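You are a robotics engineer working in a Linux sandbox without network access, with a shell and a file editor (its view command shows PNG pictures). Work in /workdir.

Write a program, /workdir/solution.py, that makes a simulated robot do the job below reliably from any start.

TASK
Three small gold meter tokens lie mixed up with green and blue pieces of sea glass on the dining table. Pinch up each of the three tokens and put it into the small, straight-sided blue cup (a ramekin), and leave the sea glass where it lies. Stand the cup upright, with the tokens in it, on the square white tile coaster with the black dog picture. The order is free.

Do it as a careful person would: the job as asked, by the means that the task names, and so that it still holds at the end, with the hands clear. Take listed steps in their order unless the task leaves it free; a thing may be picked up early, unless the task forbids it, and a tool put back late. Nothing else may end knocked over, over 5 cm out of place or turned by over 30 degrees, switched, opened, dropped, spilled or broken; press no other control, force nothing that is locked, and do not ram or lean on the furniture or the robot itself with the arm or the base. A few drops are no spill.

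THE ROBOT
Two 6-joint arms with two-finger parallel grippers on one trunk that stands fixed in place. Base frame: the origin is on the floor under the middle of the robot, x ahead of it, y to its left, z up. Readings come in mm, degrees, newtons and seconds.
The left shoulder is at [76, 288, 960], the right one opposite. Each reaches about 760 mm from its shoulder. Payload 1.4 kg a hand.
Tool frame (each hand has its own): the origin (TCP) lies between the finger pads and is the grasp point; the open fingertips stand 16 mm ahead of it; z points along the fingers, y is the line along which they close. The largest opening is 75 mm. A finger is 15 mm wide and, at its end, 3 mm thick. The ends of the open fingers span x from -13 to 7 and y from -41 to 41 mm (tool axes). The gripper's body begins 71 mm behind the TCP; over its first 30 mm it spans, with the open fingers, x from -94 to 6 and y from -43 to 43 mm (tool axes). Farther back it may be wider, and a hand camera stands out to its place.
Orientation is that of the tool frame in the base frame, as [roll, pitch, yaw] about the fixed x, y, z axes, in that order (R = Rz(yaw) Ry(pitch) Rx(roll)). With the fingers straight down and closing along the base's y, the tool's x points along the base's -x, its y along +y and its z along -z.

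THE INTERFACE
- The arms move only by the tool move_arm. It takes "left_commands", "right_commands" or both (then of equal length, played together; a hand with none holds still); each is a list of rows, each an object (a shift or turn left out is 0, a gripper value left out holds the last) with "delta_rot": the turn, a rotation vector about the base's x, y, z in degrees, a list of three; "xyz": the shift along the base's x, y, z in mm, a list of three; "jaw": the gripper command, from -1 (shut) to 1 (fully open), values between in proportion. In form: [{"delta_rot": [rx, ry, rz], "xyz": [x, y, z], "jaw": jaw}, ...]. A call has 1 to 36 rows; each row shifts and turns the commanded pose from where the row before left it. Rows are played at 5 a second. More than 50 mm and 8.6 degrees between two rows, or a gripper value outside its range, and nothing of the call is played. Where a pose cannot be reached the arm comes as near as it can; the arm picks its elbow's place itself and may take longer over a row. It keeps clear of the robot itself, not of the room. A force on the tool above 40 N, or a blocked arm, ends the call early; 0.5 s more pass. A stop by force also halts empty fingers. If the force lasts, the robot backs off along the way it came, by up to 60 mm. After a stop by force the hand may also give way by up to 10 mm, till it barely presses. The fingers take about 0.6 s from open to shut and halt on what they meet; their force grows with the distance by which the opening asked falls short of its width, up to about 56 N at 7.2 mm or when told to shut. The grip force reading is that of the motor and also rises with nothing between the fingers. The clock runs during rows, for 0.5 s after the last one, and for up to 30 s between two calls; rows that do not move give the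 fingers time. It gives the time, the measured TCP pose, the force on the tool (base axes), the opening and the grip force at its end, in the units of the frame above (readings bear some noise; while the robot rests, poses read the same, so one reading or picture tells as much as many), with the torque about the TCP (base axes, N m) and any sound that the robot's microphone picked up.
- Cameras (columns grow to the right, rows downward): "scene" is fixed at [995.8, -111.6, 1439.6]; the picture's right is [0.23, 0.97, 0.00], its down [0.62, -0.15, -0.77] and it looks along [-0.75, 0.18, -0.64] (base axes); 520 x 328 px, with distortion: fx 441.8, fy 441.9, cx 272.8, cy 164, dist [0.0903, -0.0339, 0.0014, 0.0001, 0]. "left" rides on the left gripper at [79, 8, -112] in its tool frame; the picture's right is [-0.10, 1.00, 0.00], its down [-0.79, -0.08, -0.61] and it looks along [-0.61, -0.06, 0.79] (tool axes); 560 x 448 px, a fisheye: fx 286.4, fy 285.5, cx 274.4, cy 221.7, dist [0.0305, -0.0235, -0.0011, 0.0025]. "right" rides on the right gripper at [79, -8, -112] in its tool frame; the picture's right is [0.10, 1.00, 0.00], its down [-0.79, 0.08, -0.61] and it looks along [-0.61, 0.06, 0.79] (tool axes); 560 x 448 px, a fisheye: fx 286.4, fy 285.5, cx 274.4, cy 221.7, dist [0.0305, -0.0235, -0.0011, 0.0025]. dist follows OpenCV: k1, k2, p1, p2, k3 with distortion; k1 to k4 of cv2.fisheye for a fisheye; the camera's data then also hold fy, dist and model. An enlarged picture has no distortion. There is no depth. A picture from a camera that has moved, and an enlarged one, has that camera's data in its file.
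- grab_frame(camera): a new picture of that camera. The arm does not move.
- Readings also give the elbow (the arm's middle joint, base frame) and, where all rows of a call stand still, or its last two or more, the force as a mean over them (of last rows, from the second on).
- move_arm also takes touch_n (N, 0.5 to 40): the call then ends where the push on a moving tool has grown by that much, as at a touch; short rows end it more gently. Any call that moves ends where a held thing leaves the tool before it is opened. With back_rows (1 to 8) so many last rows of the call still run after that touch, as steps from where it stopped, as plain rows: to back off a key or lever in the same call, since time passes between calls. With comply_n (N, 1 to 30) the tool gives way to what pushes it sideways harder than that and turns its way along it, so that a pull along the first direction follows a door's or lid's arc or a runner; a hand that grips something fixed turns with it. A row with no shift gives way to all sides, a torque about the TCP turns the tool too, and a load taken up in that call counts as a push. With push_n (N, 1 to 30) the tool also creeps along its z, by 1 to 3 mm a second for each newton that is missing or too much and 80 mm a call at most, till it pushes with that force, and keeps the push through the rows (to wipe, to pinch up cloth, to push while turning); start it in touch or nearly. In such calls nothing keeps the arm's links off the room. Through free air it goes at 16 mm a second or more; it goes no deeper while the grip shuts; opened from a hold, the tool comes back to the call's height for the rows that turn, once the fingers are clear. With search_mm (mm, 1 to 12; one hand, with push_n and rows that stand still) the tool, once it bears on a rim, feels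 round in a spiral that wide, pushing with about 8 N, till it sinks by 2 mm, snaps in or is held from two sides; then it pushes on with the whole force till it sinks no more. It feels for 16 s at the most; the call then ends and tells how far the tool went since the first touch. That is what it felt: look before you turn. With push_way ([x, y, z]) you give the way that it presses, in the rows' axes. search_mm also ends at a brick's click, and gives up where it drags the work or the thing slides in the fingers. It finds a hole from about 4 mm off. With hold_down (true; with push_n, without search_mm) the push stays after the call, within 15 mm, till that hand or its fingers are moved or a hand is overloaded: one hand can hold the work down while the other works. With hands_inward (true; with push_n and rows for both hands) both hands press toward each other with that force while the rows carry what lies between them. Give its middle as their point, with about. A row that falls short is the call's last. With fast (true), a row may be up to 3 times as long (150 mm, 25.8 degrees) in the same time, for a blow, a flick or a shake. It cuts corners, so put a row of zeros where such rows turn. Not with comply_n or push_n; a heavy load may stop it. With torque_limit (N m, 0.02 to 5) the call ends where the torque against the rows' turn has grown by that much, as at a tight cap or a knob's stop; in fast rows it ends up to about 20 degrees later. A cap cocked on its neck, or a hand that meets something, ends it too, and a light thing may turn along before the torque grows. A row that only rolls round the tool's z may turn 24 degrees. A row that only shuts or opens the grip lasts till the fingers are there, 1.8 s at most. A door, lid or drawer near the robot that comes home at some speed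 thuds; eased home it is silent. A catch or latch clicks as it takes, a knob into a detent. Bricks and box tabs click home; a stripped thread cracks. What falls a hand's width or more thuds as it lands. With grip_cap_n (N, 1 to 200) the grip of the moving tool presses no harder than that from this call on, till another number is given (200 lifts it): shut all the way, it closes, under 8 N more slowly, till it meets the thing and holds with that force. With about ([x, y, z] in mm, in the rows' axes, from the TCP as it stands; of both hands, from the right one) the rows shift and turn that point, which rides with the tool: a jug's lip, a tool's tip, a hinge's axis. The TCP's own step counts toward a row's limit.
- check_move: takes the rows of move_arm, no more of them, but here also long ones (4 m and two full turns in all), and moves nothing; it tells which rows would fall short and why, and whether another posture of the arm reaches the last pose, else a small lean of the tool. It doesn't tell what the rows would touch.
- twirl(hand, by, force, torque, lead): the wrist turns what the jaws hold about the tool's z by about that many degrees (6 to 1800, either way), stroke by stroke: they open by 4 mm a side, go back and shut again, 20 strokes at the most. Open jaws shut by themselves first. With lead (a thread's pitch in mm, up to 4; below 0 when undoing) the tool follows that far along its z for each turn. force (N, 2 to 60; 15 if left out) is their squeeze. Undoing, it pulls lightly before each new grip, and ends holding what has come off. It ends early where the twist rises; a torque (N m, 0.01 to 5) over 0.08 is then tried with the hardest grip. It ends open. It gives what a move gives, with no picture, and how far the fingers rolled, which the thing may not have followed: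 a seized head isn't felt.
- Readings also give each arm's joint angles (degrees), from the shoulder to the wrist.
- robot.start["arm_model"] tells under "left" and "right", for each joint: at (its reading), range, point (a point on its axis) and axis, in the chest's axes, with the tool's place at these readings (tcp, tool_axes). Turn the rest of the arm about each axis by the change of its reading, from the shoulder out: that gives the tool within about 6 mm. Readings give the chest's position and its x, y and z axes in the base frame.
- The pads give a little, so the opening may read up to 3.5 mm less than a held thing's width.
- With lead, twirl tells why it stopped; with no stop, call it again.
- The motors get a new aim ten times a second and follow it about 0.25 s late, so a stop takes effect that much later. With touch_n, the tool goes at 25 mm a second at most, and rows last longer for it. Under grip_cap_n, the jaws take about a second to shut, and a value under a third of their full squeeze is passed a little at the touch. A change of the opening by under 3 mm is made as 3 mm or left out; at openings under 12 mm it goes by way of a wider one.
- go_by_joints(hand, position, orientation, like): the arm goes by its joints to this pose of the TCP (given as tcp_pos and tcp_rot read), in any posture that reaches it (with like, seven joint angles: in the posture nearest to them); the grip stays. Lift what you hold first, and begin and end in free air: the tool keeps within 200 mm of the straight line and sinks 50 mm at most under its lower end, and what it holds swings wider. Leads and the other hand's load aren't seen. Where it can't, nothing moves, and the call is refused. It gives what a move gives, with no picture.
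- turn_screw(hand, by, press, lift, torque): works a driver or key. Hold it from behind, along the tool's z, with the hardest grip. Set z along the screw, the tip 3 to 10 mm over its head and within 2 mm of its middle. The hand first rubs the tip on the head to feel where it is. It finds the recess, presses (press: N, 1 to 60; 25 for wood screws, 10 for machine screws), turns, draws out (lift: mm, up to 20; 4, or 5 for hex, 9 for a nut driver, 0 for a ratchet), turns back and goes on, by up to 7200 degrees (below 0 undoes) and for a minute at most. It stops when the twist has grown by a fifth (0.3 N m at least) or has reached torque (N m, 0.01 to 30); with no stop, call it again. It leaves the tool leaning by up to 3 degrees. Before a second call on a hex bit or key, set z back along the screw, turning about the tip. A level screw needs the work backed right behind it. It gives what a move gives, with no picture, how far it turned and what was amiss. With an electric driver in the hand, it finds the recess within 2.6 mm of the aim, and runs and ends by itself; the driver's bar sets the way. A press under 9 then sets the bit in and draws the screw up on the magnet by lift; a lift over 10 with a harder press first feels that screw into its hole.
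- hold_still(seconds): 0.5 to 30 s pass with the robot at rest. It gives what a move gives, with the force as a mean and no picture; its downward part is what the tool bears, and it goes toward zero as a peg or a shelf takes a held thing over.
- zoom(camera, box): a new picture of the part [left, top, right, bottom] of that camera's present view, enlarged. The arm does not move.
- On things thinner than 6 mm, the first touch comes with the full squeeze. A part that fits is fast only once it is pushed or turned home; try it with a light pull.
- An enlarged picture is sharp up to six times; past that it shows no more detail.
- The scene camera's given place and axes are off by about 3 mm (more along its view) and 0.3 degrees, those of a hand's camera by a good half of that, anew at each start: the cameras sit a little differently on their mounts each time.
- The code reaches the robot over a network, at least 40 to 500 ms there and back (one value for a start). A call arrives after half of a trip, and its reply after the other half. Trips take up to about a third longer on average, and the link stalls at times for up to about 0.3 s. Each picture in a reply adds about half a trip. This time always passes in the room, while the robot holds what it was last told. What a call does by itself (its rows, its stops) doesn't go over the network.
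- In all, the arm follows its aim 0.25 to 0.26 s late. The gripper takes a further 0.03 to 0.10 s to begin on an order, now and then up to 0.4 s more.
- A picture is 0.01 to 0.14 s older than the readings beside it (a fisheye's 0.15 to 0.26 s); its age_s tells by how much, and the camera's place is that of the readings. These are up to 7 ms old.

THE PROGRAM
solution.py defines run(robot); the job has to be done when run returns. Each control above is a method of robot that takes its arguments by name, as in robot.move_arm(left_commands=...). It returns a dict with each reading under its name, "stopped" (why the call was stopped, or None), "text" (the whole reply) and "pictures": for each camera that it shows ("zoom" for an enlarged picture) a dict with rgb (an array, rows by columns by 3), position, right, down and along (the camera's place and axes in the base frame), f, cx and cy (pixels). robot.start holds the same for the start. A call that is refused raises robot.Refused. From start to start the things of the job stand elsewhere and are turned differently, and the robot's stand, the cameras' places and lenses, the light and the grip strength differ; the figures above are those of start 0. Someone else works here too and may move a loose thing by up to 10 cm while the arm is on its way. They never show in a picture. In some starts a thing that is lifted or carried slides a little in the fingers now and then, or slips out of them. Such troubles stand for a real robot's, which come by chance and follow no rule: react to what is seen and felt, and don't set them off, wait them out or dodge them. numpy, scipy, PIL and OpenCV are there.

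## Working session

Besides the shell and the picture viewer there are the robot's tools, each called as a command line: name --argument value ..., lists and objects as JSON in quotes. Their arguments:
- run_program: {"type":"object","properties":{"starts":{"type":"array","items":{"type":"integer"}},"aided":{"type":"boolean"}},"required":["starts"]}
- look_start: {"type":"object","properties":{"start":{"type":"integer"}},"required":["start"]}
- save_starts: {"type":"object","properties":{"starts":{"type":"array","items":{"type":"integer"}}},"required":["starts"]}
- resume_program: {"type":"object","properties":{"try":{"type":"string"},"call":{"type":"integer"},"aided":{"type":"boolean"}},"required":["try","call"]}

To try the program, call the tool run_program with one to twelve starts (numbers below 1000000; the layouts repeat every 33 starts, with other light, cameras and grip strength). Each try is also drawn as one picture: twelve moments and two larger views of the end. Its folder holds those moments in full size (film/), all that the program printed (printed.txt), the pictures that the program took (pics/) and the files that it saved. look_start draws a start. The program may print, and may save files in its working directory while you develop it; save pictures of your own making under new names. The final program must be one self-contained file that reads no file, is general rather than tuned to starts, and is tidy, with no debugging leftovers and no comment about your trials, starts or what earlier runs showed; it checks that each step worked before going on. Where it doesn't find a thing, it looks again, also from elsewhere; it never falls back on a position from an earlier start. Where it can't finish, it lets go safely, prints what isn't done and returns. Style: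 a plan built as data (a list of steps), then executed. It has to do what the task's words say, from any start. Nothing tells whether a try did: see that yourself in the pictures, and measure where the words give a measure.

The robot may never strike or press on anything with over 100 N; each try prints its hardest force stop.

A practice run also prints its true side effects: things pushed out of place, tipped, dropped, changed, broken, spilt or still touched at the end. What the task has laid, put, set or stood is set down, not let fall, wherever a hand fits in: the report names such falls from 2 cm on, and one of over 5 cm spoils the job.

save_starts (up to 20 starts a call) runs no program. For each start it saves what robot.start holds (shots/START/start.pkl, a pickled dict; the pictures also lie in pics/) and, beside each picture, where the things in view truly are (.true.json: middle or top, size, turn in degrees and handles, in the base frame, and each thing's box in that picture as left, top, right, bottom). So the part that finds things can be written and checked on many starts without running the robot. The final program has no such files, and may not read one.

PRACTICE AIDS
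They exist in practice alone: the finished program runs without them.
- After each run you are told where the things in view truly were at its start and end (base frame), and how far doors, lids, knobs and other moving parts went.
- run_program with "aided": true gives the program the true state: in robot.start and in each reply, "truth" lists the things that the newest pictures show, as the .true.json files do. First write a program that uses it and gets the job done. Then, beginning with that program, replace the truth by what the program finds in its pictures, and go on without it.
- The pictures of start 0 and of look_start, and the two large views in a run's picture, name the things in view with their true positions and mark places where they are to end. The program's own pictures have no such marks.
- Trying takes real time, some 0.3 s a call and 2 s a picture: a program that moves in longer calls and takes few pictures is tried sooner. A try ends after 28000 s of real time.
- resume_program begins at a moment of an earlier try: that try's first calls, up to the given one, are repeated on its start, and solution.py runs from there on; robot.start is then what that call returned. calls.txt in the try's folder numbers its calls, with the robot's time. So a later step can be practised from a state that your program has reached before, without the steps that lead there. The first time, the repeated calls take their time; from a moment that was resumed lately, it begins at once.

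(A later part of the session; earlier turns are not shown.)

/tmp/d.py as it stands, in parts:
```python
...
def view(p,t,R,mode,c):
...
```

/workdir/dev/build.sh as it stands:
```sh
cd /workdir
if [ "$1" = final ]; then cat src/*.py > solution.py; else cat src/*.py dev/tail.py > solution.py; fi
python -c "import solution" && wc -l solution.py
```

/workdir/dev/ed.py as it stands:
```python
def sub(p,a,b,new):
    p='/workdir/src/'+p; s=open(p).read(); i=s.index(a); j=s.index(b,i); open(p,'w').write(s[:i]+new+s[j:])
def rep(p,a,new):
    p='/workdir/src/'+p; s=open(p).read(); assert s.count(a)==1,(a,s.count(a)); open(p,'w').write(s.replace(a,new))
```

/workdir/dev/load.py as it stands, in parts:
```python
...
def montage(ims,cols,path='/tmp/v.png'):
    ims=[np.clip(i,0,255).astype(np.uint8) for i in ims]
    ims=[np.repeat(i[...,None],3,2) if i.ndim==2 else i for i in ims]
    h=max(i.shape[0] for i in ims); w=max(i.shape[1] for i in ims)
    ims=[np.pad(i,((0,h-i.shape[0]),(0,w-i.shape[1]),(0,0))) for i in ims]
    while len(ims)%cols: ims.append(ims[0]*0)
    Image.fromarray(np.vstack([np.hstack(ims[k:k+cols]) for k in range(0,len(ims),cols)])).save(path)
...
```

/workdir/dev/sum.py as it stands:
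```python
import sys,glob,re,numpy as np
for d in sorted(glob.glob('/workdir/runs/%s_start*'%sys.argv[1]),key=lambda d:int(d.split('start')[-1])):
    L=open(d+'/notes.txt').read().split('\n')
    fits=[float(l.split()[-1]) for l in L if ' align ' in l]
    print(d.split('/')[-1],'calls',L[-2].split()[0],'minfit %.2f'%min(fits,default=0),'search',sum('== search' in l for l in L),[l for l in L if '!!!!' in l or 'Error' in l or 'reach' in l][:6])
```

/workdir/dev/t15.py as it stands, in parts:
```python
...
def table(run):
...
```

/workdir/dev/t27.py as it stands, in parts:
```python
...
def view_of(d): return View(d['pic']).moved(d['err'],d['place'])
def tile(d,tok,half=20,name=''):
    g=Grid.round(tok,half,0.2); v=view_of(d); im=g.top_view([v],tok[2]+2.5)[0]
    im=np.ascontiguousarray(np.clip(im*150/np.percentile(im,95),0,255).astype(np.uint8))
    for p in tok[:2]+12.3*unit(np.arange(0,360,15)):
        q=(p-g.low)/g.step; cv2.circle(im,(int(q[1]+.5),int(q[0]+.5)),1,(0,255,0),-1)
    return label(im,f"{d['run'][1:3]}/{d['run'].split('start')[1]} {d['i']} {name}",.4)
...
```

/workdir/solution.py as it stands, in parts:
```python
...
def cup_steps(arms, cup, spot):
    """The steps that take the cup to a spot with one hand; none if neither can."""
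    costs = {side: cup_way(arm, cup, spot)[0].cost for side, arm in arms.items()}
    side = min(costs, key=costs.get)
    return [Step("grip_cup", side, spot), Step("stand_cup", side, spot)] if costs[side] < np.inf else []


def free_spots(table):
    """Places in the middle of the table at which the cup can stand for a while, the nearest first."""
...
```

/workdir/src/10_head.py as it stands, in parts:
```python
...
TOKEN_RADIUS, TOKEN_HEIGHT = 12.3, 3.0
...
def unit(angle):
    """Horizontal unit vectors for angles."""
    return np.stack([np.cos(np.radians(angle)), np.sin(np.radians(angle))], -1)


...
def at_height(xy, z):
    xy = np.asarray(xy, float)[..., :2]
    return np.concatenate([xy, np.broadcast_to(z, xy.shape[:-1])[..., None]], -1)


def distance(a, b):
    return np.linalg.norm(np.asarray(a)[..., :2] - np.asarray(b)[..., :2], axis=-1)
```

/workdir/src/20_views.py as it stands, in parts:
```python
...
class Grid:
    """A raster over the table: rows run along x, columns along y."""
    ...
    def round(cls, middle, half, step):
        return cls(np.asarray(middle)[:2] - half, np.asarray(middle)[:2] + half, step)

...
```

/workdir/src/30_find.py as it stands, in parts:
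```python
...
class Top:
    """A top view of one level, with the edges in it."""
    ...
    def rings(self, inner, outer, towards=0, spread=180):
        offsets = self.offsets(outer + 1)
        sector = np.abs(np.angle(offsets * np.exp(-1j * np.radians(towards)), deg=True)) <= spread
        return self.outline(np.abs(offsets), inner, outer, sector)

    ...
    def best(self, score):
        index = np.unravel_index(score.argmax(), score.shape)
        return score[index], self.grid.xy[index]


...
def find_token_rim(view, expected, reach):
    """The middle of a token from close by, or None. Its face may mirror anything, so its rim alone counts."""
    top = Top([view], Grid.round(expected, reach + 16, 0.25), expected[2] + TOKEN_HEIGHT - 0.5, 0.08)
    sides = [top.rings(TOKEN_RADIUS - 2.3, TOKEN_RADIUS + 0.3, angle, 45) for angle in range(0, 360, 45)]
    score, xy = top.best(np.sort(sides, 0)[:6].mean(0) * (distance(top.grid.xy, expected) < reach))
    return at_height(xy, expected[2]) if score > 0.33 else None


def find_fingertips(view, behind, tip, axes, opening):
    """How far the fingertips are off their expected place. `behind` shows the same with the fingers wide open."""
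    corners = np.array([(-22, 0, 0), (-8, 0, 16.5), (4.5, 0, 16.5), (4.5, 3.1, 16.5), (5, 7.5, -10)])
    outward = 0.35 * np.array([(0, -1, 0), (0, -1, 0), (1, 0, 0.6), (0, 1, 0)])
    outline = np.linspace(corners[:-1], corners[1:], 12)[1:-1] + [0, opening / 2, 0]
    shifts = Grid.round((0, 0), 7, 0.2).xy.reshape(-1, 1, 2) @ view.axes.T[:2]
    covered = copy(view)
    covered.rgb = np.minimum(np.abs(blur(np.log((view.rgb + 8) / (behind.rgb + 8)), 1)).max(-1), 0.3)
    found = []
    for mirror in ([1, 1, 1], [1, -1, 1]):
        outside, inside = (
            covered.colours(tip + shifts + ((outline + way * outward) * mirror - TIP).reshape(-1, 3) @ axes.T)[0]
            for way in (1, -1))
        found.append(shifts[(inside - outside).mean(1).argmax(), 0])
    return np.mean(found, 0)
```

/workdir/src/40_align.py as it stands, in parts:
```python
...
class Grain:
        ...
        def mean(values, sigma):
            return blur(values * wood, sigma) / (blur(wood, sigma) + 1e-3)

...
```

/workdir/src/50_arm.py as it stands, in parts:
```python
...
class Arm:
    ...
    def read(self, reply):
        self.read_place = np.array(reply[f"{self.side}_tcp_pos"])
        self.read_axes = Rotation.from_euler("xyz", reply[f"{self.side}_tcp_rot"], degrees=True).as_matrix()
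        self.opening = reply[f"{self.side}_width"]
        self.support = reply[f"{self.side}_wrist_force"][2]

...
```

View /tmp/v.png

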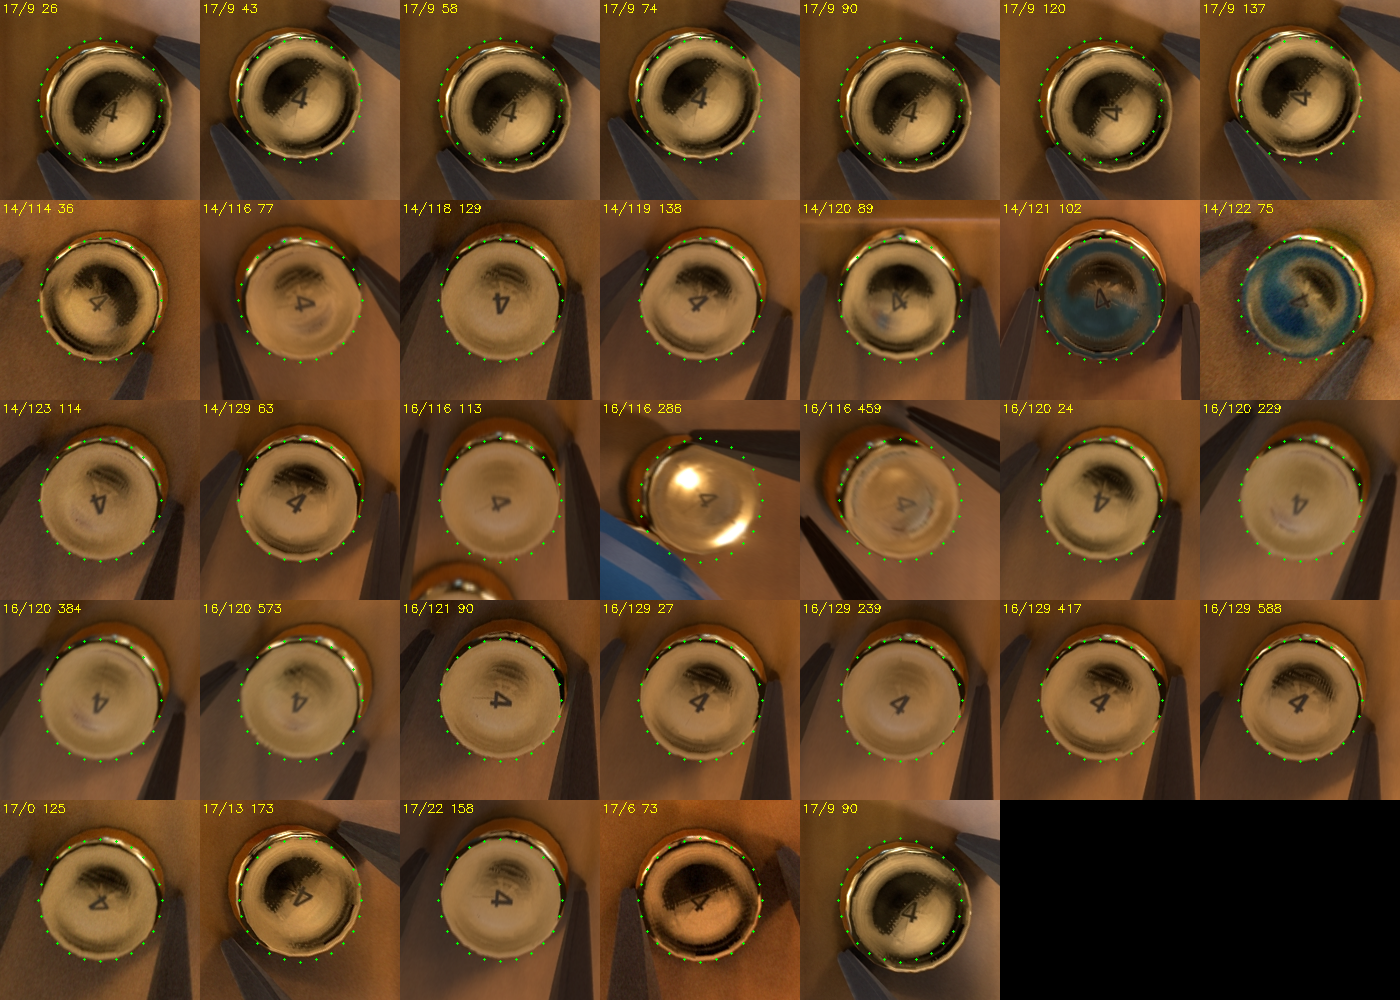

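```bash
cd /workdir; cat > dev/t28.py <<'E'
exec(open('dev/t27.py').read().rsplit("if __name__",1)[0])
def rim(view, expected, reach, w):
    top = Top([view], Grid.round(expected, reach + 16, 0.25), expected[2] + TOKEN_HEIGHT - 0.5, 0.08)
    sides = [top.rings(TOKEN_RADIUS - 2.3, TOKEN_RADIUS + 0.3, angle, 45) for angle in range(0, 360, 45)]
    far = np.angle(complex(*(expected - view.place)[:2]), deg=True)
    beyond = np.maximum(top.rings(TOKEN_RADIUS + 0.5, TOKEN_RADIUS + 3, far, 50),0)
    score, xy = top.best((np.sort(sides, 0)[:6].mean(0) - w*beyond) * (distance(top.grid.xy, expected) < reach))
    return at_height(xy, expected[2]), score
R=[]
for d in D:
    v=view_of(d); e=d['tip'] if d['kind']=='zoom' else (d['old'] if d['old'] is not None else at_height(d['tip'],750))
    (a,sa),(b,sb)=rim(v,e,14,0),rim(v,e,14,0.4)
    R.append((d,a,b,sa,sb))
for kind in ('zoom','grab_frame'):
    X=[r for r in R if r[0]['kind']==kind]
    print(kind,len(X),'score old',np.percentile([r[3] for r in X],[0,2,10,50])*100,'new',np.percentile([r[4] for r in X],[0,2,10,50])*100)
    print(np.sort([(r[2]-r[1])[:2]@unit(r[0]['yaw']) for r in X])[[0,1,2,10,len(X)//2,-12,-8,-6,-4,-2,-1]])
S=[r for r in R if distance(r[1],r[2])>0.6]+sorted(R,key=lambda r:r[4])[:10]
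montage([tile(r[0],r[2],name='%.2f %.1f'%(r[4],distance(r[1],r[2]))) for r in S[:35]],7)
E
python dev/t28.py
```

```text
zoom 156 score old [39.8 46.4 56.6 62.9] new [39.7 46.2 53.2 59.3]
[-0.2 -0.1 -0.   0.   0.   0.9  2.   3.3  3.7  3.7  4. ]
grab_frame 59 score old [ 1.2  1.9 25.8 48.2] new [ 0.8  1.9 20.6 43.9]
[-0.2 -0.2  0.   0.   0.3  2.9  3.6  3.7  4.   4.5 20. ]
```

View /tmp/v.png

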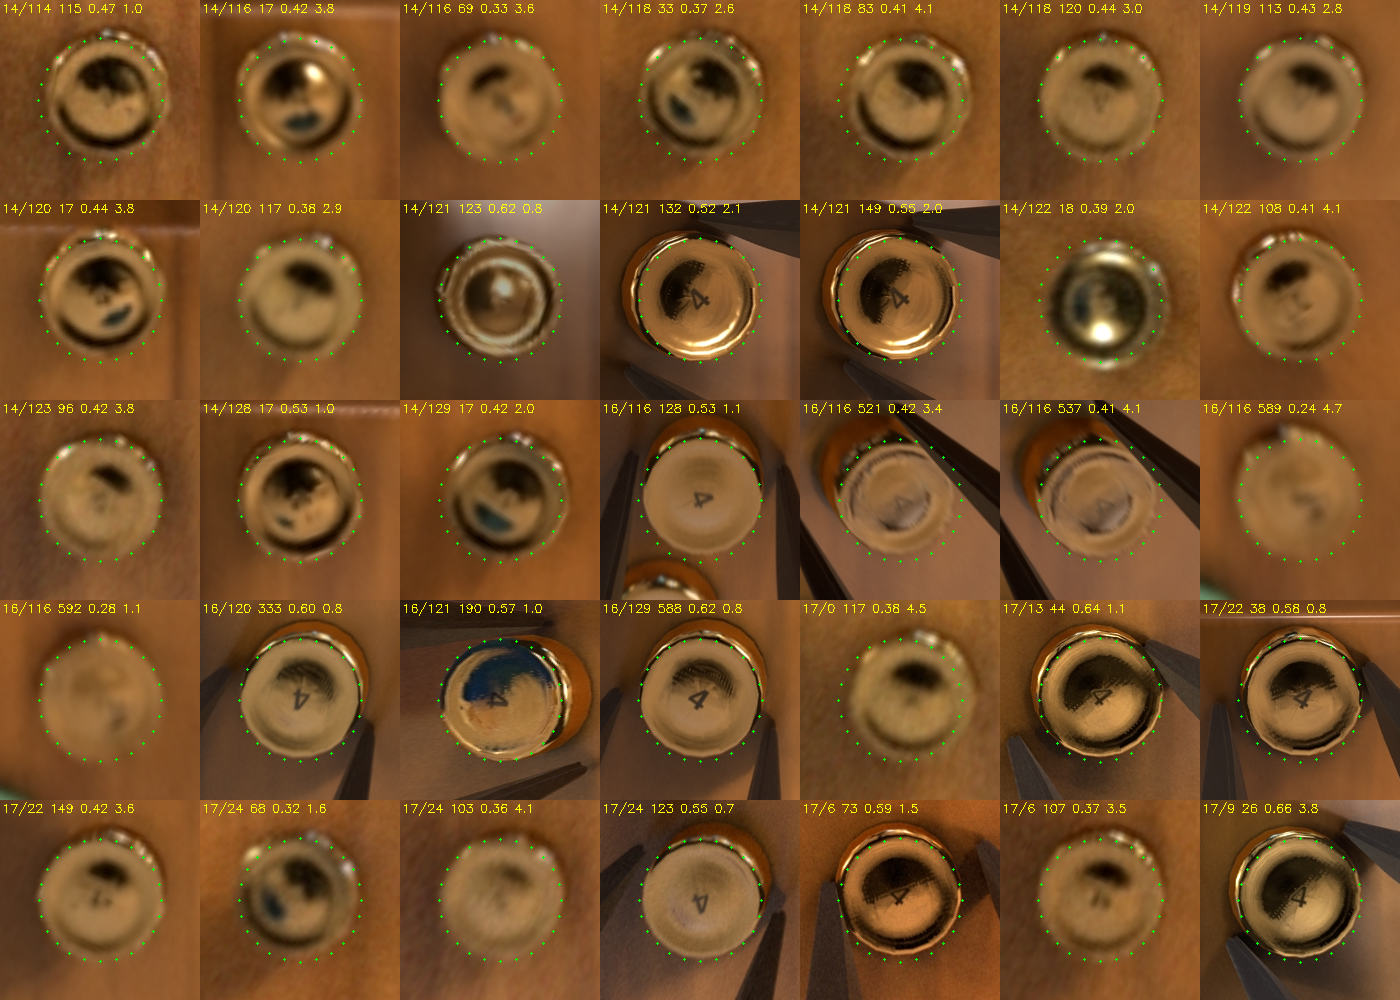

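```bash
cd /workdir; cat > /tmp/e.py <<'E'
exec(open('dev/ed.py').read())
sub('30_find.py','    score, xy = top.best(np.sort(sides, 0)[:6].mean(0) * (distance(top.grid.xy, expected) < reach))','\n\n\ndef find_fingertips','''    far_side = np.angle(complex(*(expected - view.place)[:2]), deg=True)
    beyond = np.maximum(top.rings(TOKEN_RADIUS + 0.5, TOKEN_RADIUS + 3, far_side, 50), 0)
    score, xy = top.best((np.sort(sides, 0)[:6].mean(0) - 0.3 * beyond) * (distance(top.grid.xy, expected) < reach))
    return at_height(xy, expected[2]) if score > 0.28 else None''')
E
python /tmp/e.py; sed -i 's/rim(v,e,14,0.4)/rim(v,e,14,0.3)/' dev/t28.py; python dev/t28.py; echo "AWKWARD=14.0" > /tmp/x.py; cat src/*.py /tmp/x.py dev/tail.py > solution.py; python -c "import solution"
```

```text
zoom 156 score old [39.8 46.4 56.6 62.9] new [39.7 46.4 53.9 60.1]
[-0.2 -0.1  0.   0.   0.   0.7  2.   3.3  3.7  3.7  4. ]
grab_frame 59 score old [ 1.2  1.9 25.8 48.2] new [ 0.8  1.9 21.3 44.8]
[-0.2 -0.2  0.   0.   0.2  2.7  3.4  3.6  3.7  3.8  4.1]
```

run_program --starts '[2,11,17,20,23,30]'

```text
start 2: the program ran to its end; ended at 262 s after 202 calls; force stops 0; side effects: none; picture: runs/018_start2/film.png
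truly, at the start (base frame, mm): meter token middle [314.0, -62.0, 751.0], turned 127.0 degrees; ramekin middle [390.0, -47.0, 771.0], turned 119.0 degrees; meter token middle [320.0, -15.0, 751.0], turned 177.0 degrees; meter token middle [497.0, -16.0, 751.0], turned 94.0 degrees; tile coaster middle [371.0, -289.0, 754.0], turned 15.0 degrees; sea glass middle [349.0, 110.0, 754.0], turned 180.0 degrees; sea glass middle [491.0, 60.0, 754.0], turned 180.0 degrees; sea glass middle [521.0, -80.0, 754.0], turned 180.0 degrees; candle lid middle [700.0, -200.0, 852.0], turned 180.0 degrees; jar candle middle [700.0, -200.0, 800.0], turned 180.0 degrees
truly, at the end (base frame, mm): meter token middle [365.0, -293.0, 771.0], turned 120.0 degrees; ramekin middle [371.0, -291.0, 779.0], turned 101.0 degrees; meter token middle [365.0, -293.0, 768.0], turned -146.0 degrees; meter token middle [368.0, -292.0, 765.0], turned 87.0 degrees; tile coaster middle [371.0, -289.0, 754.0], turned 15.0 degrees; sea glass middle [349.0, 110.0, 754.0], turned 180.0 degrees; remote control battery flap middle [602.0, 450.0, 768.0], turned to -0.0 degrees (shut 0.0, open 125.0)
truly, parts that move: remote control battery flap turns from 0 (shut) to 125 (open) degrees: -0 at the start, -0 to -0 on the way, -0 at the end; front charger bay slides from 0 (shut) to 0 (open) mm: -0 at the start, -0 to -0 on the way, -0 at the end; back charger bay slides from 0 (shut) to 0 (open) mm: -0 at the start, -0 to -0 on the way, -0 at the end
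The tokens are in the cup, which stands on the coaster.

start 11: the program ran to its end; ended at 215 s after 176 calls; force stops 0; side effects: none; picture: runs/018_start11/film.png
truly, at the start (base frame, mm): meter token middle [506.0, 14.0, 751.0], turned 89.0 degrees; ramekin middle [559.0, 88.0, 771.0], turned -85.0 degrees; meter token middle [558.0, 159.0, 751.0], turned 34.0 degrees; meter token middle [540.0, 211.0, 751.0], turned -77.0 degrees; tile coaster middle [536.0, -207.0, 754.0], turned 45.0 degrees; sea glass middle [499.0, 160.0, 754.0], turned -180.0 degrees; sea glass middle [641.0, 111.0, 754.0], turned -180.0 degrees
truly, at the end (base frame, mm): meter token middle [544.0, -208.0, 768.0], turned 71.0 degrees; ramekin middle [546.0, -209.0, 779.0], turned -96.0 degrees; meter token middle [546.0, -211.0, 771.0], turned 71.0 degrees; meter token middle [543.0, -209.0, 765.0], turned -95.0 degrees; tile coaster middle [536.0, -207.0, 754.0], turned 45.0 degrees; sea glass middle [499.0, 160.0, 754.0], turned -180.0 degrees
truly, parts that move: back charger bay slides from 0 (shut) to 0 (open) mm: -0 at the start, -0 to -0 on the way, -0 at the end; front charger bay slides from 0 (shut) to 0 (open) mm: -0 at the start, -0 to -0 on the way, -0 at the end; remote control battery flap turns from 0 (shut) to 125 (open) degrees: -0 at the start, -0 to -0 on the way, -0 at the end; remote control channel up button slides from 0 (shut) to 2 (open) mm: -0 at the start, -0 to -0 on the way, -0 at the end; lighter switch slides from 0 (shut) to 10 (open) mm: 0 at the start, 0 to 0 on the way, 0 at the end
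The tokens are in the cup, which stands on the coaster.

start 17: the program ran to its end; ended at 219 s after 163 calls; force stops 0; side effects: none; picture: runs/018_start17/film.png
truly, at the start (base frame, mm): meter token middle [515.0, 32.0, 751.0], turned -54.0 degrees; ramekin middle [516.0, -46.0, 771.0], turned -12.0 degrees; meter token middle [416.0, -75.0, 751.0], turned -12.0 degrees; meter token middle [476.0, 34.0, 751.0], turned 12.0 degrees; tile coaster middle [480.0, -224.0, 754.0], turned 129.0 degrees; sea glass middle [449.0, 110.0, 754.0], turned -180.0 degrees; sea glass middle [591.0, 61.0, 754.0], turned -180.0 degrees; sea glass middle [621.0, -80.0, 754.0], turned -180.0 degrees
truly, at the end (base frame, mm): meter token middle [481.0, -230.0, 771.0], turned -71.0 degrees; ramekin middle [479.0, -227.0, 779.0], turned -9.0 degrees; meter token middle [473.0, -233.0, 768.0], turned 28.0 degrees; tile coaster middle [480.0, -224.0, 754.0], turned 129.0 degrees; sea glass middle [449.0, 110.0, 754.0], turned -180.0 degrees
truly, parts that move: back charger bay slides from 0 (shut) to 0 (open) mm: -0 at the start, -0 to -0 on the way, -0 at the end; front charger bay slides from 0 (shut) to 0 (open) mm: -0 at the start, -0 to -0 on the way, -0 at the end; lighter switch slides from 0 (shut) to 10 (open) mm: 0 at the start, 0 to 0 on the way, 0 at the end
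The tokens are in the cup, which stands on the coaster.

start 20: the program ran to its end; ended at 276 s after 205 calls; force stops 0; side effects: none; picture: runs/018_start20/film.png
truly, at the start (base frame, mm): meter token middle [449.0, 44.0, 751.0], turned 174.0 degrees; ramekin middle [465.0, -67.0, 771.0], turned 81.0 degrees; meter token middle [561.0, -55.0, 751.0], turned 120.0 degrees; meter token middle [509.0, 83.0, 751.0], turned 42.0 degrees; tile coaster middle [474.0, -322.0, 754.0], turned -32.0 degrees; sea glass middle [449.0, 110.0, 754.0], turned 180.0 degrees; sea glass middle [591.0, 60.0, 754.0], turned 180.0 degrees; sea glass middle [621.0, -80.0, 754.0], turned 180.0 degrees
truly, at the end (base frame, mm): ramekin middle [469.0, -323.0, 779.0], turned 42.0 degrees; meter token middle [460.0, -322.0, 771.0], turned 67.0 degrees; meter token middle [468.0, -318.0, 768.0], turned -2.0 degrees; tile coaster middle [474.0, -322.0, 754.0], turned -32.0 degrees; sea glass middle [449.0, 110.0, 754.0], turned 180.0 degrees
truly, parts that move: back charger bay slides from 0 (shut) to 0 (open) mm: -0 at the start, -0 to -0 on the way, -0 at the end; front charger bay slides from 0 (shut) to 0 (open) mm: -0 at the start, -0 to -0 on the way, -0 at the end; lighter switch slides from 0 (shut) to 10 (open) mm: 0 at the start, 0 to 0 on the way, 0 at the end; remote control battery flap turns from 0 (shut) to 125 (open) degrees: -0 at the start, -0 to -0 on the way, -0 at the end
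The tokens are in the cup, which stands on the coaster.

start 23: the program ran to its end; ended at 209 s after 177 calls; force stops 0; side effects: none; picture: runs/018_start23/film.png
truly, at the start (base frame, mm): meter token middle [566.0, -34.0, 751.0], turned -69.0 degrees; ramekin middle [423.0, -17.0, 771.0], turned -139.0 degrees; meter token middle [409.0, 78.0, 751.0], turned -61.0 degrees; meter token middle [371.0, 42.0, 751.0], turned -157.0 degrees; tile coaster middle [501.0, -148.0, 754.0], turned -29.0 degrees; sea glass middle [310.0, 42.0, 754.0], turned -135.0 degrees; sea glass middle [445.0, 107.0, 754.0], turned -135.0 degrees; sea glass middle [566.0, 29.0, 754.0], turned -135.0 degrees; back charger bay middle [504.0, 327.0, 786.0], slid to -0.0 (shut 0.0, open 0.0); front charger bay middle [475.0, 357.0, 786.0], slid to -0.0 (shut 0.0, open 0.0); battery charger middle [486.0, 334.0, 765.0], turned -135.0 degrees
truly, at the end (base frame, mm): meter token middle [504.0, -149.0, 771.0], turned -95.0 degrees; ramekin middle [499.0, -150.0, 779.0], turned -160.0 degrees; meter token middle [495.0, -141.0, 765.0], turned -63.0 degrees; meter token middle [497.0, -149.0, 768.0], turned -174.0 degrees; tile coaster middle [501.0, -148.0, 754.0], turned -29.0 degrees; remote control battery flap middle [249.0, 461.0, 768.0], turned to -0.0 degrees (shut 0.0, open 125.0); remote control channel up button middle [317.0, 504.0, 772.0], slid to -0.0 (shut 0.0, open 2.0); remote control channel down button middle [292.0, 530.0, 772.0], slid to -0.0 (shut 0.0, open 2.0); remote control middle [299.0, 511.0, 760.0], turned -45.0 degrees; candle snuffer middle [387.0, 472.0, 766.0], turned -45.0 degrees; remote control power button middle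 [343.0, 555.0, 772.0], slid to -0.0 (shut 0.0, open 2.0); lighter switch middle [433.0, 433.0, 767.0], slid to 0.0 (shut 0.0, open 10.0); arc lighter middle [448.0, 448.0, 757.0], turned -45.0 degrees; front charger bay middle [475.0, 357.0, 786.0], slid to -0.0 (shut 0.0, open 0.0); battery charger middle [486.0, 334.0, 765.0], turned -135.0 degrees; back charger bay middle [504.0, 327.0, 786.0], slid to -0.0 (shut 0.0, open 0.0)
truly, parts that move: back charger bay slides from 0 (shut) to 0 (open) mm: -0 at the start, -0 to -0 on the way, -0 at the end; front charger bay slides from 0 (shut) to 0 (open) mm: -0 at the start, -0 to -0 on the way, -0 at the end; remote control battery flap turns from 0 (shut) to 125 (open) degrees: -0 at the start, -0 to -0 on the way, -0 at the end; remote control channel up button slides from 0 (shut) to 2 (open) mm: -0 at the start, -0 to -0 on the way, -0 at the end; remote control channel down button slides from 0 (shut) to 2 (open) mm: -0 at the start, -0 to -0 on the way, -0 at the end; battery tester test button slides from 0 (shut) to 2 (open) mm: -0 at the start, -0 to -0 on the way, -0 at the end; remote control power button slides from 0 (shut) to 2 (open) mm: -0 at the start, -0 to -0 on the way, -0 at the end; lighter switch slides from 0 (shut) to 10 (open) mm: 0 at the start, 0 to 0 on the way, 0 at the end
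The tokens are in the cup, which stands on the coaster.

start 30: the program ran to its end; ended at 263 s after 187 calls; force stops 0; side effects: none; picture: runs/018_start30/film.png
truly, at the start (base frame, mm): meter token middle [499.0, -2.0, 751.0], turned 27.0 degrees; ramekin middle [563.0, 25.0, 771.0], turned -175.0 degrees; meter token middle [473.0, 85.0, 751.0], turned 62.0 degrees; meter token middle [559.0, 218.0, 751.0], turned 58.0 degrees; tile coaster middle [525.0, -193.0, 754.0], turned 96.0 degrees; sea glass middle [499.0, 160.0, 754.0], turned 180.0 degrees; sea glass middle [641.0, 110.0, 754.0], turned 180.0 degrees; sea glass middle [671.0, -30.0, 754.0], turned 180.0 degrees
truly, at the end (base frame, mm): meter token middle [529.0, -196.0, 771.0], turned 36.0 degrees; ramekin middle [530.0, -195.0, 779.0], turned -177.0 degrees; meter token middle [533.0, -200.0, 765.0], turned 62.0 degrees; meter token middle [531.0, -198.0, 768.0], turned 48.0 degrees; tile coaster middle [525.0, -193.0, 754.0], turned 96.0 degrees; sea glass middle [499.0, 160.0, 754.0], turned 180.0 degrees
truly, parts that move: back charger bay slides from 0 (shut) to 0 (open) mm: -0 at the start, -0 to -0 on the way, -0 at the end; front charger bay slides from 0 (shut) to 0 (open) mm: -0 at the start, -0 to -0 on the way, -0 at the end; lighter switch slides from 0 (shut) to 10 (open) mm: 0 at the start, 0 to 0 on the way, 0 at the end; remote control battery flap turns from 0 (shut) to 125 (open) degrees: -0 at the start, -0 to -0 on the way, -0 at the end; remote control channel up button slides from 0 (shut) to 2 (open) mm: -0 at the start, -0 to -0 on the way, -0 at the end; remote control channel down button slides from 0 (shut) to 2 (open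) mm: -0 at the start, -0 to -0 on the way, -0 at the end
The tokens are in the cup, which stands on the coaster.
```

```bash
cd /workdir; sh dev/build.sh; python dev/sum.py 018 | cut -c1-200; python dev/pin.py 018 | cut -c1-130; for d in runs/018_*; do echo $d $(grep "== [pgs]" $d/notes.txt | grep -v "search" | awk '{print $3 substr($4,1,1) $5 $6}'); done
```

```text
1195 solution.py
018_start2 calls 202 minfit 0.32 search 1 []
018_start11 calls 176 minfit 0.34 search 0 []
018_start17 calls 163 minfit 0.38 search 0 []
018_start20 calls 205 minfit 0.32 search 0 []
018_start23 calls 177 minfit 0.22 search 0 []
018_start30 calls 187 minfit 0.42 search 0 []
11  17 l y-15 l15.0 n5 z 1.2 land( 0.7 -0.0) lag( 4.4  2.2) dith( 0.2 -0.3) tip-tok( 0.4 -0.2) SHUT( 0.5 -0.2) w23.3 ok
11  52 l y-25 l20.0 n4 z 1.5 land(-0.5  0.6) lag( 3.3  2.4) dith( 0.2  0.7) tip-tok( 1.1  1.8)
11  67 l y-25 l20.0 n5 z 0.9 land(-0.5 -0.4) lag( 3.3  1.3) dith( 0.4  0.5) tip-tok(-1.6 -0.2) SHUT( 1.1  0.1) w22.7 ok
11 103 l y-85 l25.0 n5 z 1.2 land(-1.1 -2.4) lag(-1.4  2.0) dith( 0.7  2.0) tip-tok( 0.4 -0.8) SHUT(-0.2  0.4) w22.7 ok
17  17 r y25 l15.0 n6 z-1.1 land( 1.9  0.0) lag( 3.3  0.4) dith(-0.2  1.7) tip-tok(-1.2  1.7) SHUT( 0.9 -0.7) w22.7 ok
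17  52 r y15 l20.0 n6 z-1.5 land(-1.9 -0.8) lag( 2.1  0.2) dith( 2.4  2.5) tip-tok(-3.0  1.6) SHUT( 3.0  1.0) w22.7 ok
17  95 l y-15 l20.0 n5 z 0.2 land(-0.5  0.9) lag( 1.8 -2.8) dith( 0.2 -0.3) tip-tok(-1.1  0.4) SHUT( 3.8 -0.8) w23.0 ok
2  18 r y35 l20.0 n7 z-4.1 land(-0.7  0.2) lag( 2.8  1.0) dith( 0.1 -0.9) tip-tok(-6.9 -1.5)
2  35 r y35 l20.0 n6 z-4.0 land(-1.6 -0.1) lag( 2.1 -1.1) dith( 0.8  0.2) tip-tok(-1.9 -0.9) SHUT( 0.9  0.2) w22.9 ok
2  72 r y-25 l20.0 n6 z-4.1 land(-1.0  1.1) lag( 1.1  3.1) dith( 0.2  0.2) tip-tok(-5.8  0.6)
2  88 r y-25 l20.0 n6 z-3.8 land( 0.5  1.0) lag( 1.7  3.2) dith( 0.1  0.0) tip-tok(-1.4  2.9) SHUT( 0.3 -0.1) w23.8 ok
2 124 r y15 l20.0 n7 z-4.4 land(-0.5  0.3) lag( 2.8  0.6) dith( 0.4  0.5) tip-tok(-4.9  0.3)
2 141 r y15 l20.0 n6 z-4.2 land(-0.3  0.4) lag( 2.4  0.7) dith( 0.0 -0.2) tip-tok(-2.2  1.6) SHUT( 0.6  0.2) w22.9 ok
20  18 l y-35 l15.0 n6 z-3.1 land(-1.2 -0.4) lag( 1.3 -1.5) dith( 0.0  1.0) tip-tok(-5.0  1.0)
20  34 l y-35 l15.0 n6 z-2.9 land(-0.6 -0.2) lag( 2.3 -1.6) dith( 0.0  1.4) tip-tok(-1.0  0.9) SHUT( 0.5 -0.6) w23.0 ok
20  72 l y-25 l20.0 n6 z-3.1 land(-0.9 -1.3) lag( 1.7 -0.0) dith( 4.2  1.5) tip-tok(-0.9 -0.1) SHUT( 0.1  0.3) w22.8 ok
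20 117 r y45 l30.0 n6 z-3.6 land(-1.6 -0.4) lag( 2.0 -0.3) dith( 0.6 -0.4) tip-tok(-6.5 -0.1)
20 133 r y45 l30.0 n6 z-3.7 land(-0.9 -0.6) lag( 0.1 -0.4) dith( 0.4 -1.3) tip-tok(-0.6 -2.5) SHUT( 3.7 -1.6) w22.8 ok
23  18 l y-65 l10.0 n5 z 2.6 land(-0.4  0.3) lag( 3.3  1.3) dith( 0.3  1.6) tip-tok( 1.4  0.2)
23  33 l y-65 l10.0 n5 z 3.0 land( 0.1  0.0) lag( 3.3  2.1) dith( 0.2 -0.2) tip-tok(-0.5  0.0) SHUT( 0.1  0.3) w22.9 ok
23  72 l y-45 l20.0 n5 z 3.1 land(-0.7 -0.4) lag( 3.2  0.6) dith( 0.1  0.3) tip-tok(-0.9  1.2) SHUT( 1.3  0.2) w22.9 ok
23 113 r y25 l25.0 n4 z 2.5 land(-0.8  0.2) lag( 1.7 -3.4) dith(-0.7  1.2) tip-tok(-1.4  0.6) SHUT( 2.0  0.4) w23.6 ok
30  17 l y-25 l15.0 n4 z 1.7 land(-2.7 -0.5) lag(-0.5  1.2) dith( 0.1  0.3) tip-tok(-1.3 -1.2) SHUT( 0.6 -0.3) w23.8 ok
30  58 l y-15 l15.0 n6 z 0.7 land( 0.9  0.9) lag( 2.5 -1.9) dith( 0.4  0.0) tip-tok( 2.1  0.6)
30  75 l y-15 l15.0 n5 z 0.9 land(-0.1 -0.1) lag( 2.2 -0.6) dith( 0.2  0.7) tip-tok(-0.9  2.1) SHUT( 0.3 -0.6) w22.9 ok
30 120 r y25 l25.0 n6 z-2.3 land( 1.7  0.3) lag( 3.7 -0.4) dith( 0.1  1.3) tip-tok(-1.9  2.5) SHUT( 1.0  0.5) w22.9 ok
runs/018_start11 survey pinch_tokenl[540.0,215.0, pinch_tokenl[504.0,18.0, pinch_tokenl[557.0,163.0, grip_cupr[532.0,-205.0, stand_cupr[532.0,-205.0, survey
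runs/018_start17 survey pinch_tokenr[416.0,-80.0, pinch_tokenr[478.0,29.0, pinch_tokenl[515.0,29.0, grip_cupr[479.0,-229.0, stand_cupr[479.0,-229.0, survey
runs/018_start2 survey pinch_tokenr[496.5,-21.8, pinch_tokenr[323.5,-19.8, pinch_tokenr[316.5,-64.8, grip_cupr[376.0,-291.0, stand_cupr[376.0,-291.0, survey
runs/018_start20 survey pinch_tokenl[462.0,49.0, pinch_tokenl[521.0,88.0, pinch_tokenr[574.0,-49.0, grip_cupr[490.0,-313.0, stand_cupr[490.0,-313.0, survey
runs/018_start23 survey pinch_tokenl[400.0,75.0, pinch_tokenl[361.0,41.0, pinch_tokenr[557.0,-36.0, grip_cupr[491.0,-152.0, stand_cupr[491.0,-152.0, survey
runs/018_start30 survey pinch_tokenl[468.0,83.0, pinch_tokenl[552.0,218.0, pinch_tokenr[492.0,-7.0, grip_cupr[520.0,-192.0, stand_cupr[520.0,-192.0, survey
```

```bash
cd /workdir; cat > dev/exp10.py <<'E'

_mp=make_plan; _first=[True]
def make_plan(arms,table):
    if _first[0]:
        _first[0]=False
        spots=[s for s in free_spots(table) if distance(s,table.cup)>80] if int(table.cup[0])%2 else []
        for spot in spots+[table.goal]:
            steps=cup_steps(arms,table.cup,spot)
            if steps:
                plan=steps+_mp(arms,replace(table,cup=spot)); print('forced',spot,[(s.action,s.side[0]) for s in plan if s.action in ('grip_cup','pinch_token')]); return plan
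    return _mp(arms,table)
E
cat src/*.py dev/exp10.py dev/tail.py > solution.py; python -c "import solution"
```

```text
(no output)
```

run_program --starts '[9,102,106,120,12,16]'

```text
start 9: the program ran to its end; ended at 320 s after 251 calls; force stops 0; side effects: none; picture: runs/019_start9/film.png
truly, at the start (base frame, mm): meter token middle [330.0, 14.0, 751.0], turned 77.0 degrees; ramekin middle [421.0, -85.0, 771.0], turned -21.0 degrees; meter token middle [333.0, 69.0, 751.0], turned -180.0 degrees; meter token middle [466.0, 165.0, 751.0], turned -75.0 degrees; tile coaster middle [373.0, -267.0, 754.0], turned 133.0 degrees; sea glass middle [349.0, 160.0, 754.0], turned 180.0 degrees; sea glass middle [491.0, 110.0, 754.0], turned 180.0 degrees; sea glass middle [521.0, -30.0, 754.0], turned 180.0 degrees; candle lid middle [700.0, -150.0, 852.0], turned 180.0 degrees; jar candle middle [700.0, -150.0, 800.0], turned 180.0 degrees; battery charger middle [680.0, 242.0, 765.0], turned -180.0 degrees
truly, at the end (base frame, mm): ramekin middle [369.0, -267.0, 779.0], turned -61.0 degrees; meter token middle [362.0, -266.0, 768.0], turned 123.0 degrees; meter token middle [371.0, -267.0, 771.0], turned -103.0 degrees; tile coaster middle [373.0, -267.0, 754.0], turned 133.0 degrees; sea glass middle [349.0, 160.0, 754.0], turned 180.0 degrees
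truly, parts that move: remote control battery flap turns from 0 (shut) to 125 (open) degrees: -0 at the start, -0 to -0 on the way, -0 at the end; front charger bay slides from 0 (shut) to 0 (open) mm: -0 at the start, -0 to -0 on the way, -0 at the end; back charger bay slides from 0 (shut) to 0 (open) mm: -0 at the start, -0 to -0 on the way, -0 at the end; remote control channel up button slides from 0 (shut) to 2 (open) mm: -0 at the start, -0 to -0 on the way, -0 at the end; lighter switch slides from 0 (shut) to 10 (open) mm: 0 at the start, 0 to 0 on the way, 0 at the end
forced [ 378. -265.  758.] [('grip_cup', 'r'), ('pinch_token', 'r'), ('pinch_token', 'r'), ('grip_cup', 'r'), ('pinch_token', 'l'), ('grip_cup', 'r')]
The tokens are in the cup, which stands on the coaster.

start 102: the program ran to its end; ended at 213 s after 173 calls; force stops 0; side effects: none; picture: runs/019_start102/film.png
truly, at the start (base frame, mm): meter token middle [371.0, 6.0, 751.0], turned -121.0 degrees; ramekin middle [478.0, -12.0, 771.0], turned -16.0 degrees; meter token middle [474.0, 160.0, 751.0], turned 119.0 degrees; meter token middle [521.0, 71.0, 751.0], turned 149.0 degrees; tile coaster middle [417.0, -173.0, 754.0], turned 61.0 degrees; sea glass middle [399.0, 160.0, 754.0], turned -180.0 degrees; sea glass middle [541.0, 111.0, 754.0], turned -180.0 degrees; sea glass middle [571.0, -30.0, 754.0], turned -180.0 degrees
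truly, at the end (base frame, mm): meter token middle [406.0, -182.0, 765.0], turned -142.0 degrees; ramekin middle [418.0, -175.0, 779.0], turned -10.0 degrees; meter token middle [422.0, -182.0, 768.0], turned 88.0 degrees; meter token middle [426.0, -184.0, 770.0], turned 159.0 degrees; tile coaster middle [417.0, -173.0, 754.0], turned 61.0 degrees; sea glass middle [399.0, 160.0, 754.0], turned -180.0 degrees
truly, parts that move: front charger bay slides from 0 (shut) to 0 (open) mm: -0 at the start, -0 to -0 on the way, -0 at the end; back charger bay slides from 0 (shut) to 0 (open) mm: -0 at the start, -0 to -0 on the way, -0 at the end; remote control battery flap turns from 0 (shut) to 125 (open) degrees: -0 at the start, -0 to -0 on the way, -0 at the end; remote control channel down button slides from 0 (shut) to 2 (open) mm: -0 at the start, -0 to -0 on the way, -0 at the end; lighter switch slides from 0 (shut) to 10 (open) mm: 0 at the start, 0 to 0 on the way, 0 at the end; remote control channel up button slides from 0 (shut) to 2 (open) mm: -0 at the start, -0 to -0 on the way, -0 at the end
forced [ 422. -169.  758.] [('grip_cup', 'r'), ('pinch_token', 'r'), ('pinch_token', 'l'), ('pinch_token', 'l')]
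The tokens are in the cup, which stands on the coaster.

start 106: the program ran to its end; ended at 293 s after 247 calls; force stops 0; side effects: none; picture: runs/019_start106/film.png
truly, at the start (base frame, mm): meter token middle [422.0, -117.0, 751.0], turned -10.0 degrees; ramekin middle [475.0, -29.0, 771.0], turned -140.0 degrees; meter token middle [372.0, 44.0, 751.0], turned -74.0 degrees; meter token middle [539.0, 112.0, 751.0], turned -35.0 degrees; tile coaster middle [462.0, -202.0, 754.0], turned -172.0 degrees; sea glass middle [399.0, 210.0, 754.0], turned 180.0 degrees; sea glass middle [541.0, 160.0, 754.0], turned 180.0 degrees; sea glass middle [571.0, 20.0, 754.0], turned 180.0 degrees
truly, at the end (base frame, mm): ramekin middle [465.0, -205.0, 779.0], turned -135.0 degrees; meter token middle [461.0, -208.0, 768.0], turned -92.0 degrees; meter token middle [468.0, -208.0, 771.0], turned -35.0 degrees; tile coaster middle [462.0, -202.0, 754.0], turned -172.0 degrees; sea glass middle [399.0, 210.0, 754.0], turned 180.0 degrees
truly, parts that move: back charger bay slides from 0 (shut) to 0 (open) mm: -0 at the start, -0 to -0 on the way, -0 at the end; front charger bay slides from 0 (shut) to 0 (open) mm: -0 at the start, -0 to -0 on the way, -0 at the end; lighter switch slides from 0 (shut) to 10 (open) mm: 0 at the start, 0 to 0 on the way, 0 at the end
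forced [550. -70. 750.] [('grip_cup', 'r'), ('pinch_token', 'r'), ('pinch_token', 'r'), ('grip_cup', 'r'), ('pinch_token', 'l'), ('grip_cup', 'r')]
The tokens are in the cup, which stands on the coaster.

start 120: the program ran to its end; ended at 362 s after 283 calls; force stops 0; side effects: none; picture: runs/019_start120/film.png
truly, at the start (base frame, mm): meter token middle [411.0, -56.0, 751.0], turned 114.0 degrees; ramekin middle [517.0, -8.0, 771.0], turned 171.0 degrees; meter token middle [413.0, 52.0, 751.0], turned 124.0 degrees; meter token middle [549.0, 83.0, 751.0], turned -102.0 degrees; tile coaster middle [486.0, -163.0, 754.0], turned 164.0 degrees; sea glass middle [449.0, 160.0, 754.0], turned 180.0 degrees; sea glass middle [591.0, 110.0, 754.0], turned 180.0 degrees; sea glass middle [621.0, -30.0, 754.0], turned 180.0 degrees
truly, at the end (base frame, mm): meter token middle [477.0, -164.0, 765.0], turned 121.0 degrees; ramekin middle [485.0, -163.0, 779.0], turned -167.0 degrees; meter token middle [473.0, -165.0, 768.0], turned 124.0 degrees; meter token middle [493.0, -163.0, 769.0], turned -125.0 degrees; tile coaster middle [486.0, -163.0, 754.0], turned 164.0 degrees; sea glass middle [449.0, 160.0, 754.0], turned 180.0 degrees
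truly, parts that move: back charger bay slides from 0 (shut) to 0 (open) mm: -0 at the start, -0 to -0 on the way, -0 at the end; front charger bay slides from 0 (shut) to 0 (open) mm: -0 at the start, -0 to -0 on the way, -0 at the end; lighter switch slides from 0 (shut) to 10 (open) mm: 0 at the start, 0 to 0 on the way, 0 at the end; remote control battery flap turns from 0 (shut) to 125 (open) degrees: -0 at the start, -0 to -0 on the way, -0 at the end; remote control channel up button slides from 0 (shut) to 2 (open) mm: -0 at the start, -0 to -0 on the way, -0 at the end; remote control channel down button slides from 0 (shut) to 2 (open) mm: -0 at the start, -0 to -0 on the way, -0 at the end
forced [ 484. -156.  758.] [('grip_cup', 'r'), ('pinch_token', 'r'), ('pinch_token', 'r'), ('grip_cup', 'r'), ('pinch_token', 'l'), ('grip_cup', 'r')]
Looking and planning anew: the right arm was stopped in row 6 (right hand): the held thing left the tool; the commanded pose is now the measured one.
Not done: 1 token(s) are not on the table and were not seen to go into the cup

start 12: the program ran to its end; ended at 268 s after 198 calls; force stops 0; side effects: none; picture: runs/019_start12/film.png
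truly, at the start (base frame, mm): meter token middle [371.0, -7.0, 751.0], turned 154.0 degrees; ramekin middle [480.0, -40.0, 771.0], turned 180.0 degrees; meter token middle [491.0, 32.0, 751.0], turned -101.0 degrees; meter token middle [449.0, 122.0, 751.0], turned -103.0 degrees; tile coaster middle [445.0, -176.0, 754.0], turned -109.0 degrees; sea glass middle [399.0, 110.0, 754.0], turned 180.0 degrees; sea glass middle [541.0, 60.0, 754.0], turned 180.0 degrees; sea glass middle [571.0, -80.0, 754.0], turned 180.0 degrees
truly, at the end (base frame, mm): meter token middle [439.0, -173.0, 765.0], turned 146.0 degrees; ramekin middle [450.0, -182.0, 779.0], turned 165.0 degrees; meter token middle [444.0, -177.0, 768.0], turned -115.0 degrees; meter token middle [448.0, -180.0, 771.0], turned -140.0 degrees; tile coaster middle [445.0, -176.0, 754.0], turned -109.0 degrees; sea glass middle [399.0, 110.0, 754.0], turned 180.0 degrees
truly, parts that move: back charger bay slides from 0 (shut) to 0 (open) mm: -0 at the start, -0 to -0 on the way, -0 at the end; front charger bay slides from 0 (shut) to 0 (open) mm: -0 at the start, -0 to -0 on the way, -0 at the end; lighter switch slides from 0 (shut) to 10 (open) mm: 0 at the start, 0 to 0 on the way, 0 at the end; remote control battery flap turns from 0 (shut) to 125 (open) degrees: -0 at the start, -0 to -0 on the way, -0 at the end; remote control channel up button slides from 0 (shut) to 2 (open) mm: -0 at the start, -0 to -0 on the way, -0 at the end
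forced [515. 140. 750.] [('grip_cup', 'l'), ('pinch_token', 'l'), ('pinch_token', 'l'), ('pinch_token', 'l'), ('grip_cup', 'l')]
The tokens are in the cup, which stands on the coaster.

start 16: the program ran to its end; ended at 315 s after 262 calls; force stops 0; side effects: none; picture: runs/019_start16/film.png
truly, at the start (base frame, mm): meter token middle [455.0, 95.0, 751.0], turned 61.0 degrees; ramekin middle [506.0, 19.0, 771.0], turned 0.0 degrees; meter token middle [420.0, -13.0, 751.0], turned -61.0 degrees; meter token middle [538.0, 88.0, 751.0], turned 7.0 degrees; tile coaster middle [450.0, -138.0, 754.0], turned -116.0 degrees; sea glass middle [449.0, 160.0, 754.0], turned 180.0 degrees; sea glass middle [591.0, 110.0, 754.0], turned 180.0 degrees; sea glass middle [621.0, -30.0, 754.0], turned 180.0 degrees
truly, at the end (base frame, mm): meter token middle [457.0, -137.0, 768.0], turned 54.0 degrees; ramekin middle [458.0, -134.0, 779.0], turned 12.0 degrees; meter token middle [455.0, -139.0, 765.0], turned -58.0 degrees; meter token middle [456.0, -135.0, 771.0], turned 3.0 degrees; tile coaster middle [450.0, -138.0, 754.0], turned -116.0 degrees; sea glass middle [449.0, 160.0, 754.0], turned 180.0 degrees
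truly, parts that move: back charger bay slides from 0 (shut) to 0 (open) mm: -0 at the start, -0 to -0 on the way, -0 at the end; front charger bay slides from 0 (shut) to 0 (open) mm: -0 at the start, -0 to -0 on the way, -0 at the end; remote control battery flap turns from 0 (shut) to 125 (open) degrees: -0 at the start, -0 to -0 on the way, -0 at the end; lighter switch slides from 0 (shut) to 10 (open) mm: 0 at the start, 0 to 0 on the way, 0 at the end
forced [ 585. -105.  750.] [('grip_cup', 'r'), ('pinch_token', 'r'), ('pinch_token', 'r'), ('grip_cup', 'r'), ('pinch_token', 'l')]
Looking and planning anew: the right arm was stopped in row 1 (right hand): the held thing left the tool; the commanded pose is now the measured one.
The tokens are in the cup, which stands on the coaster.
```

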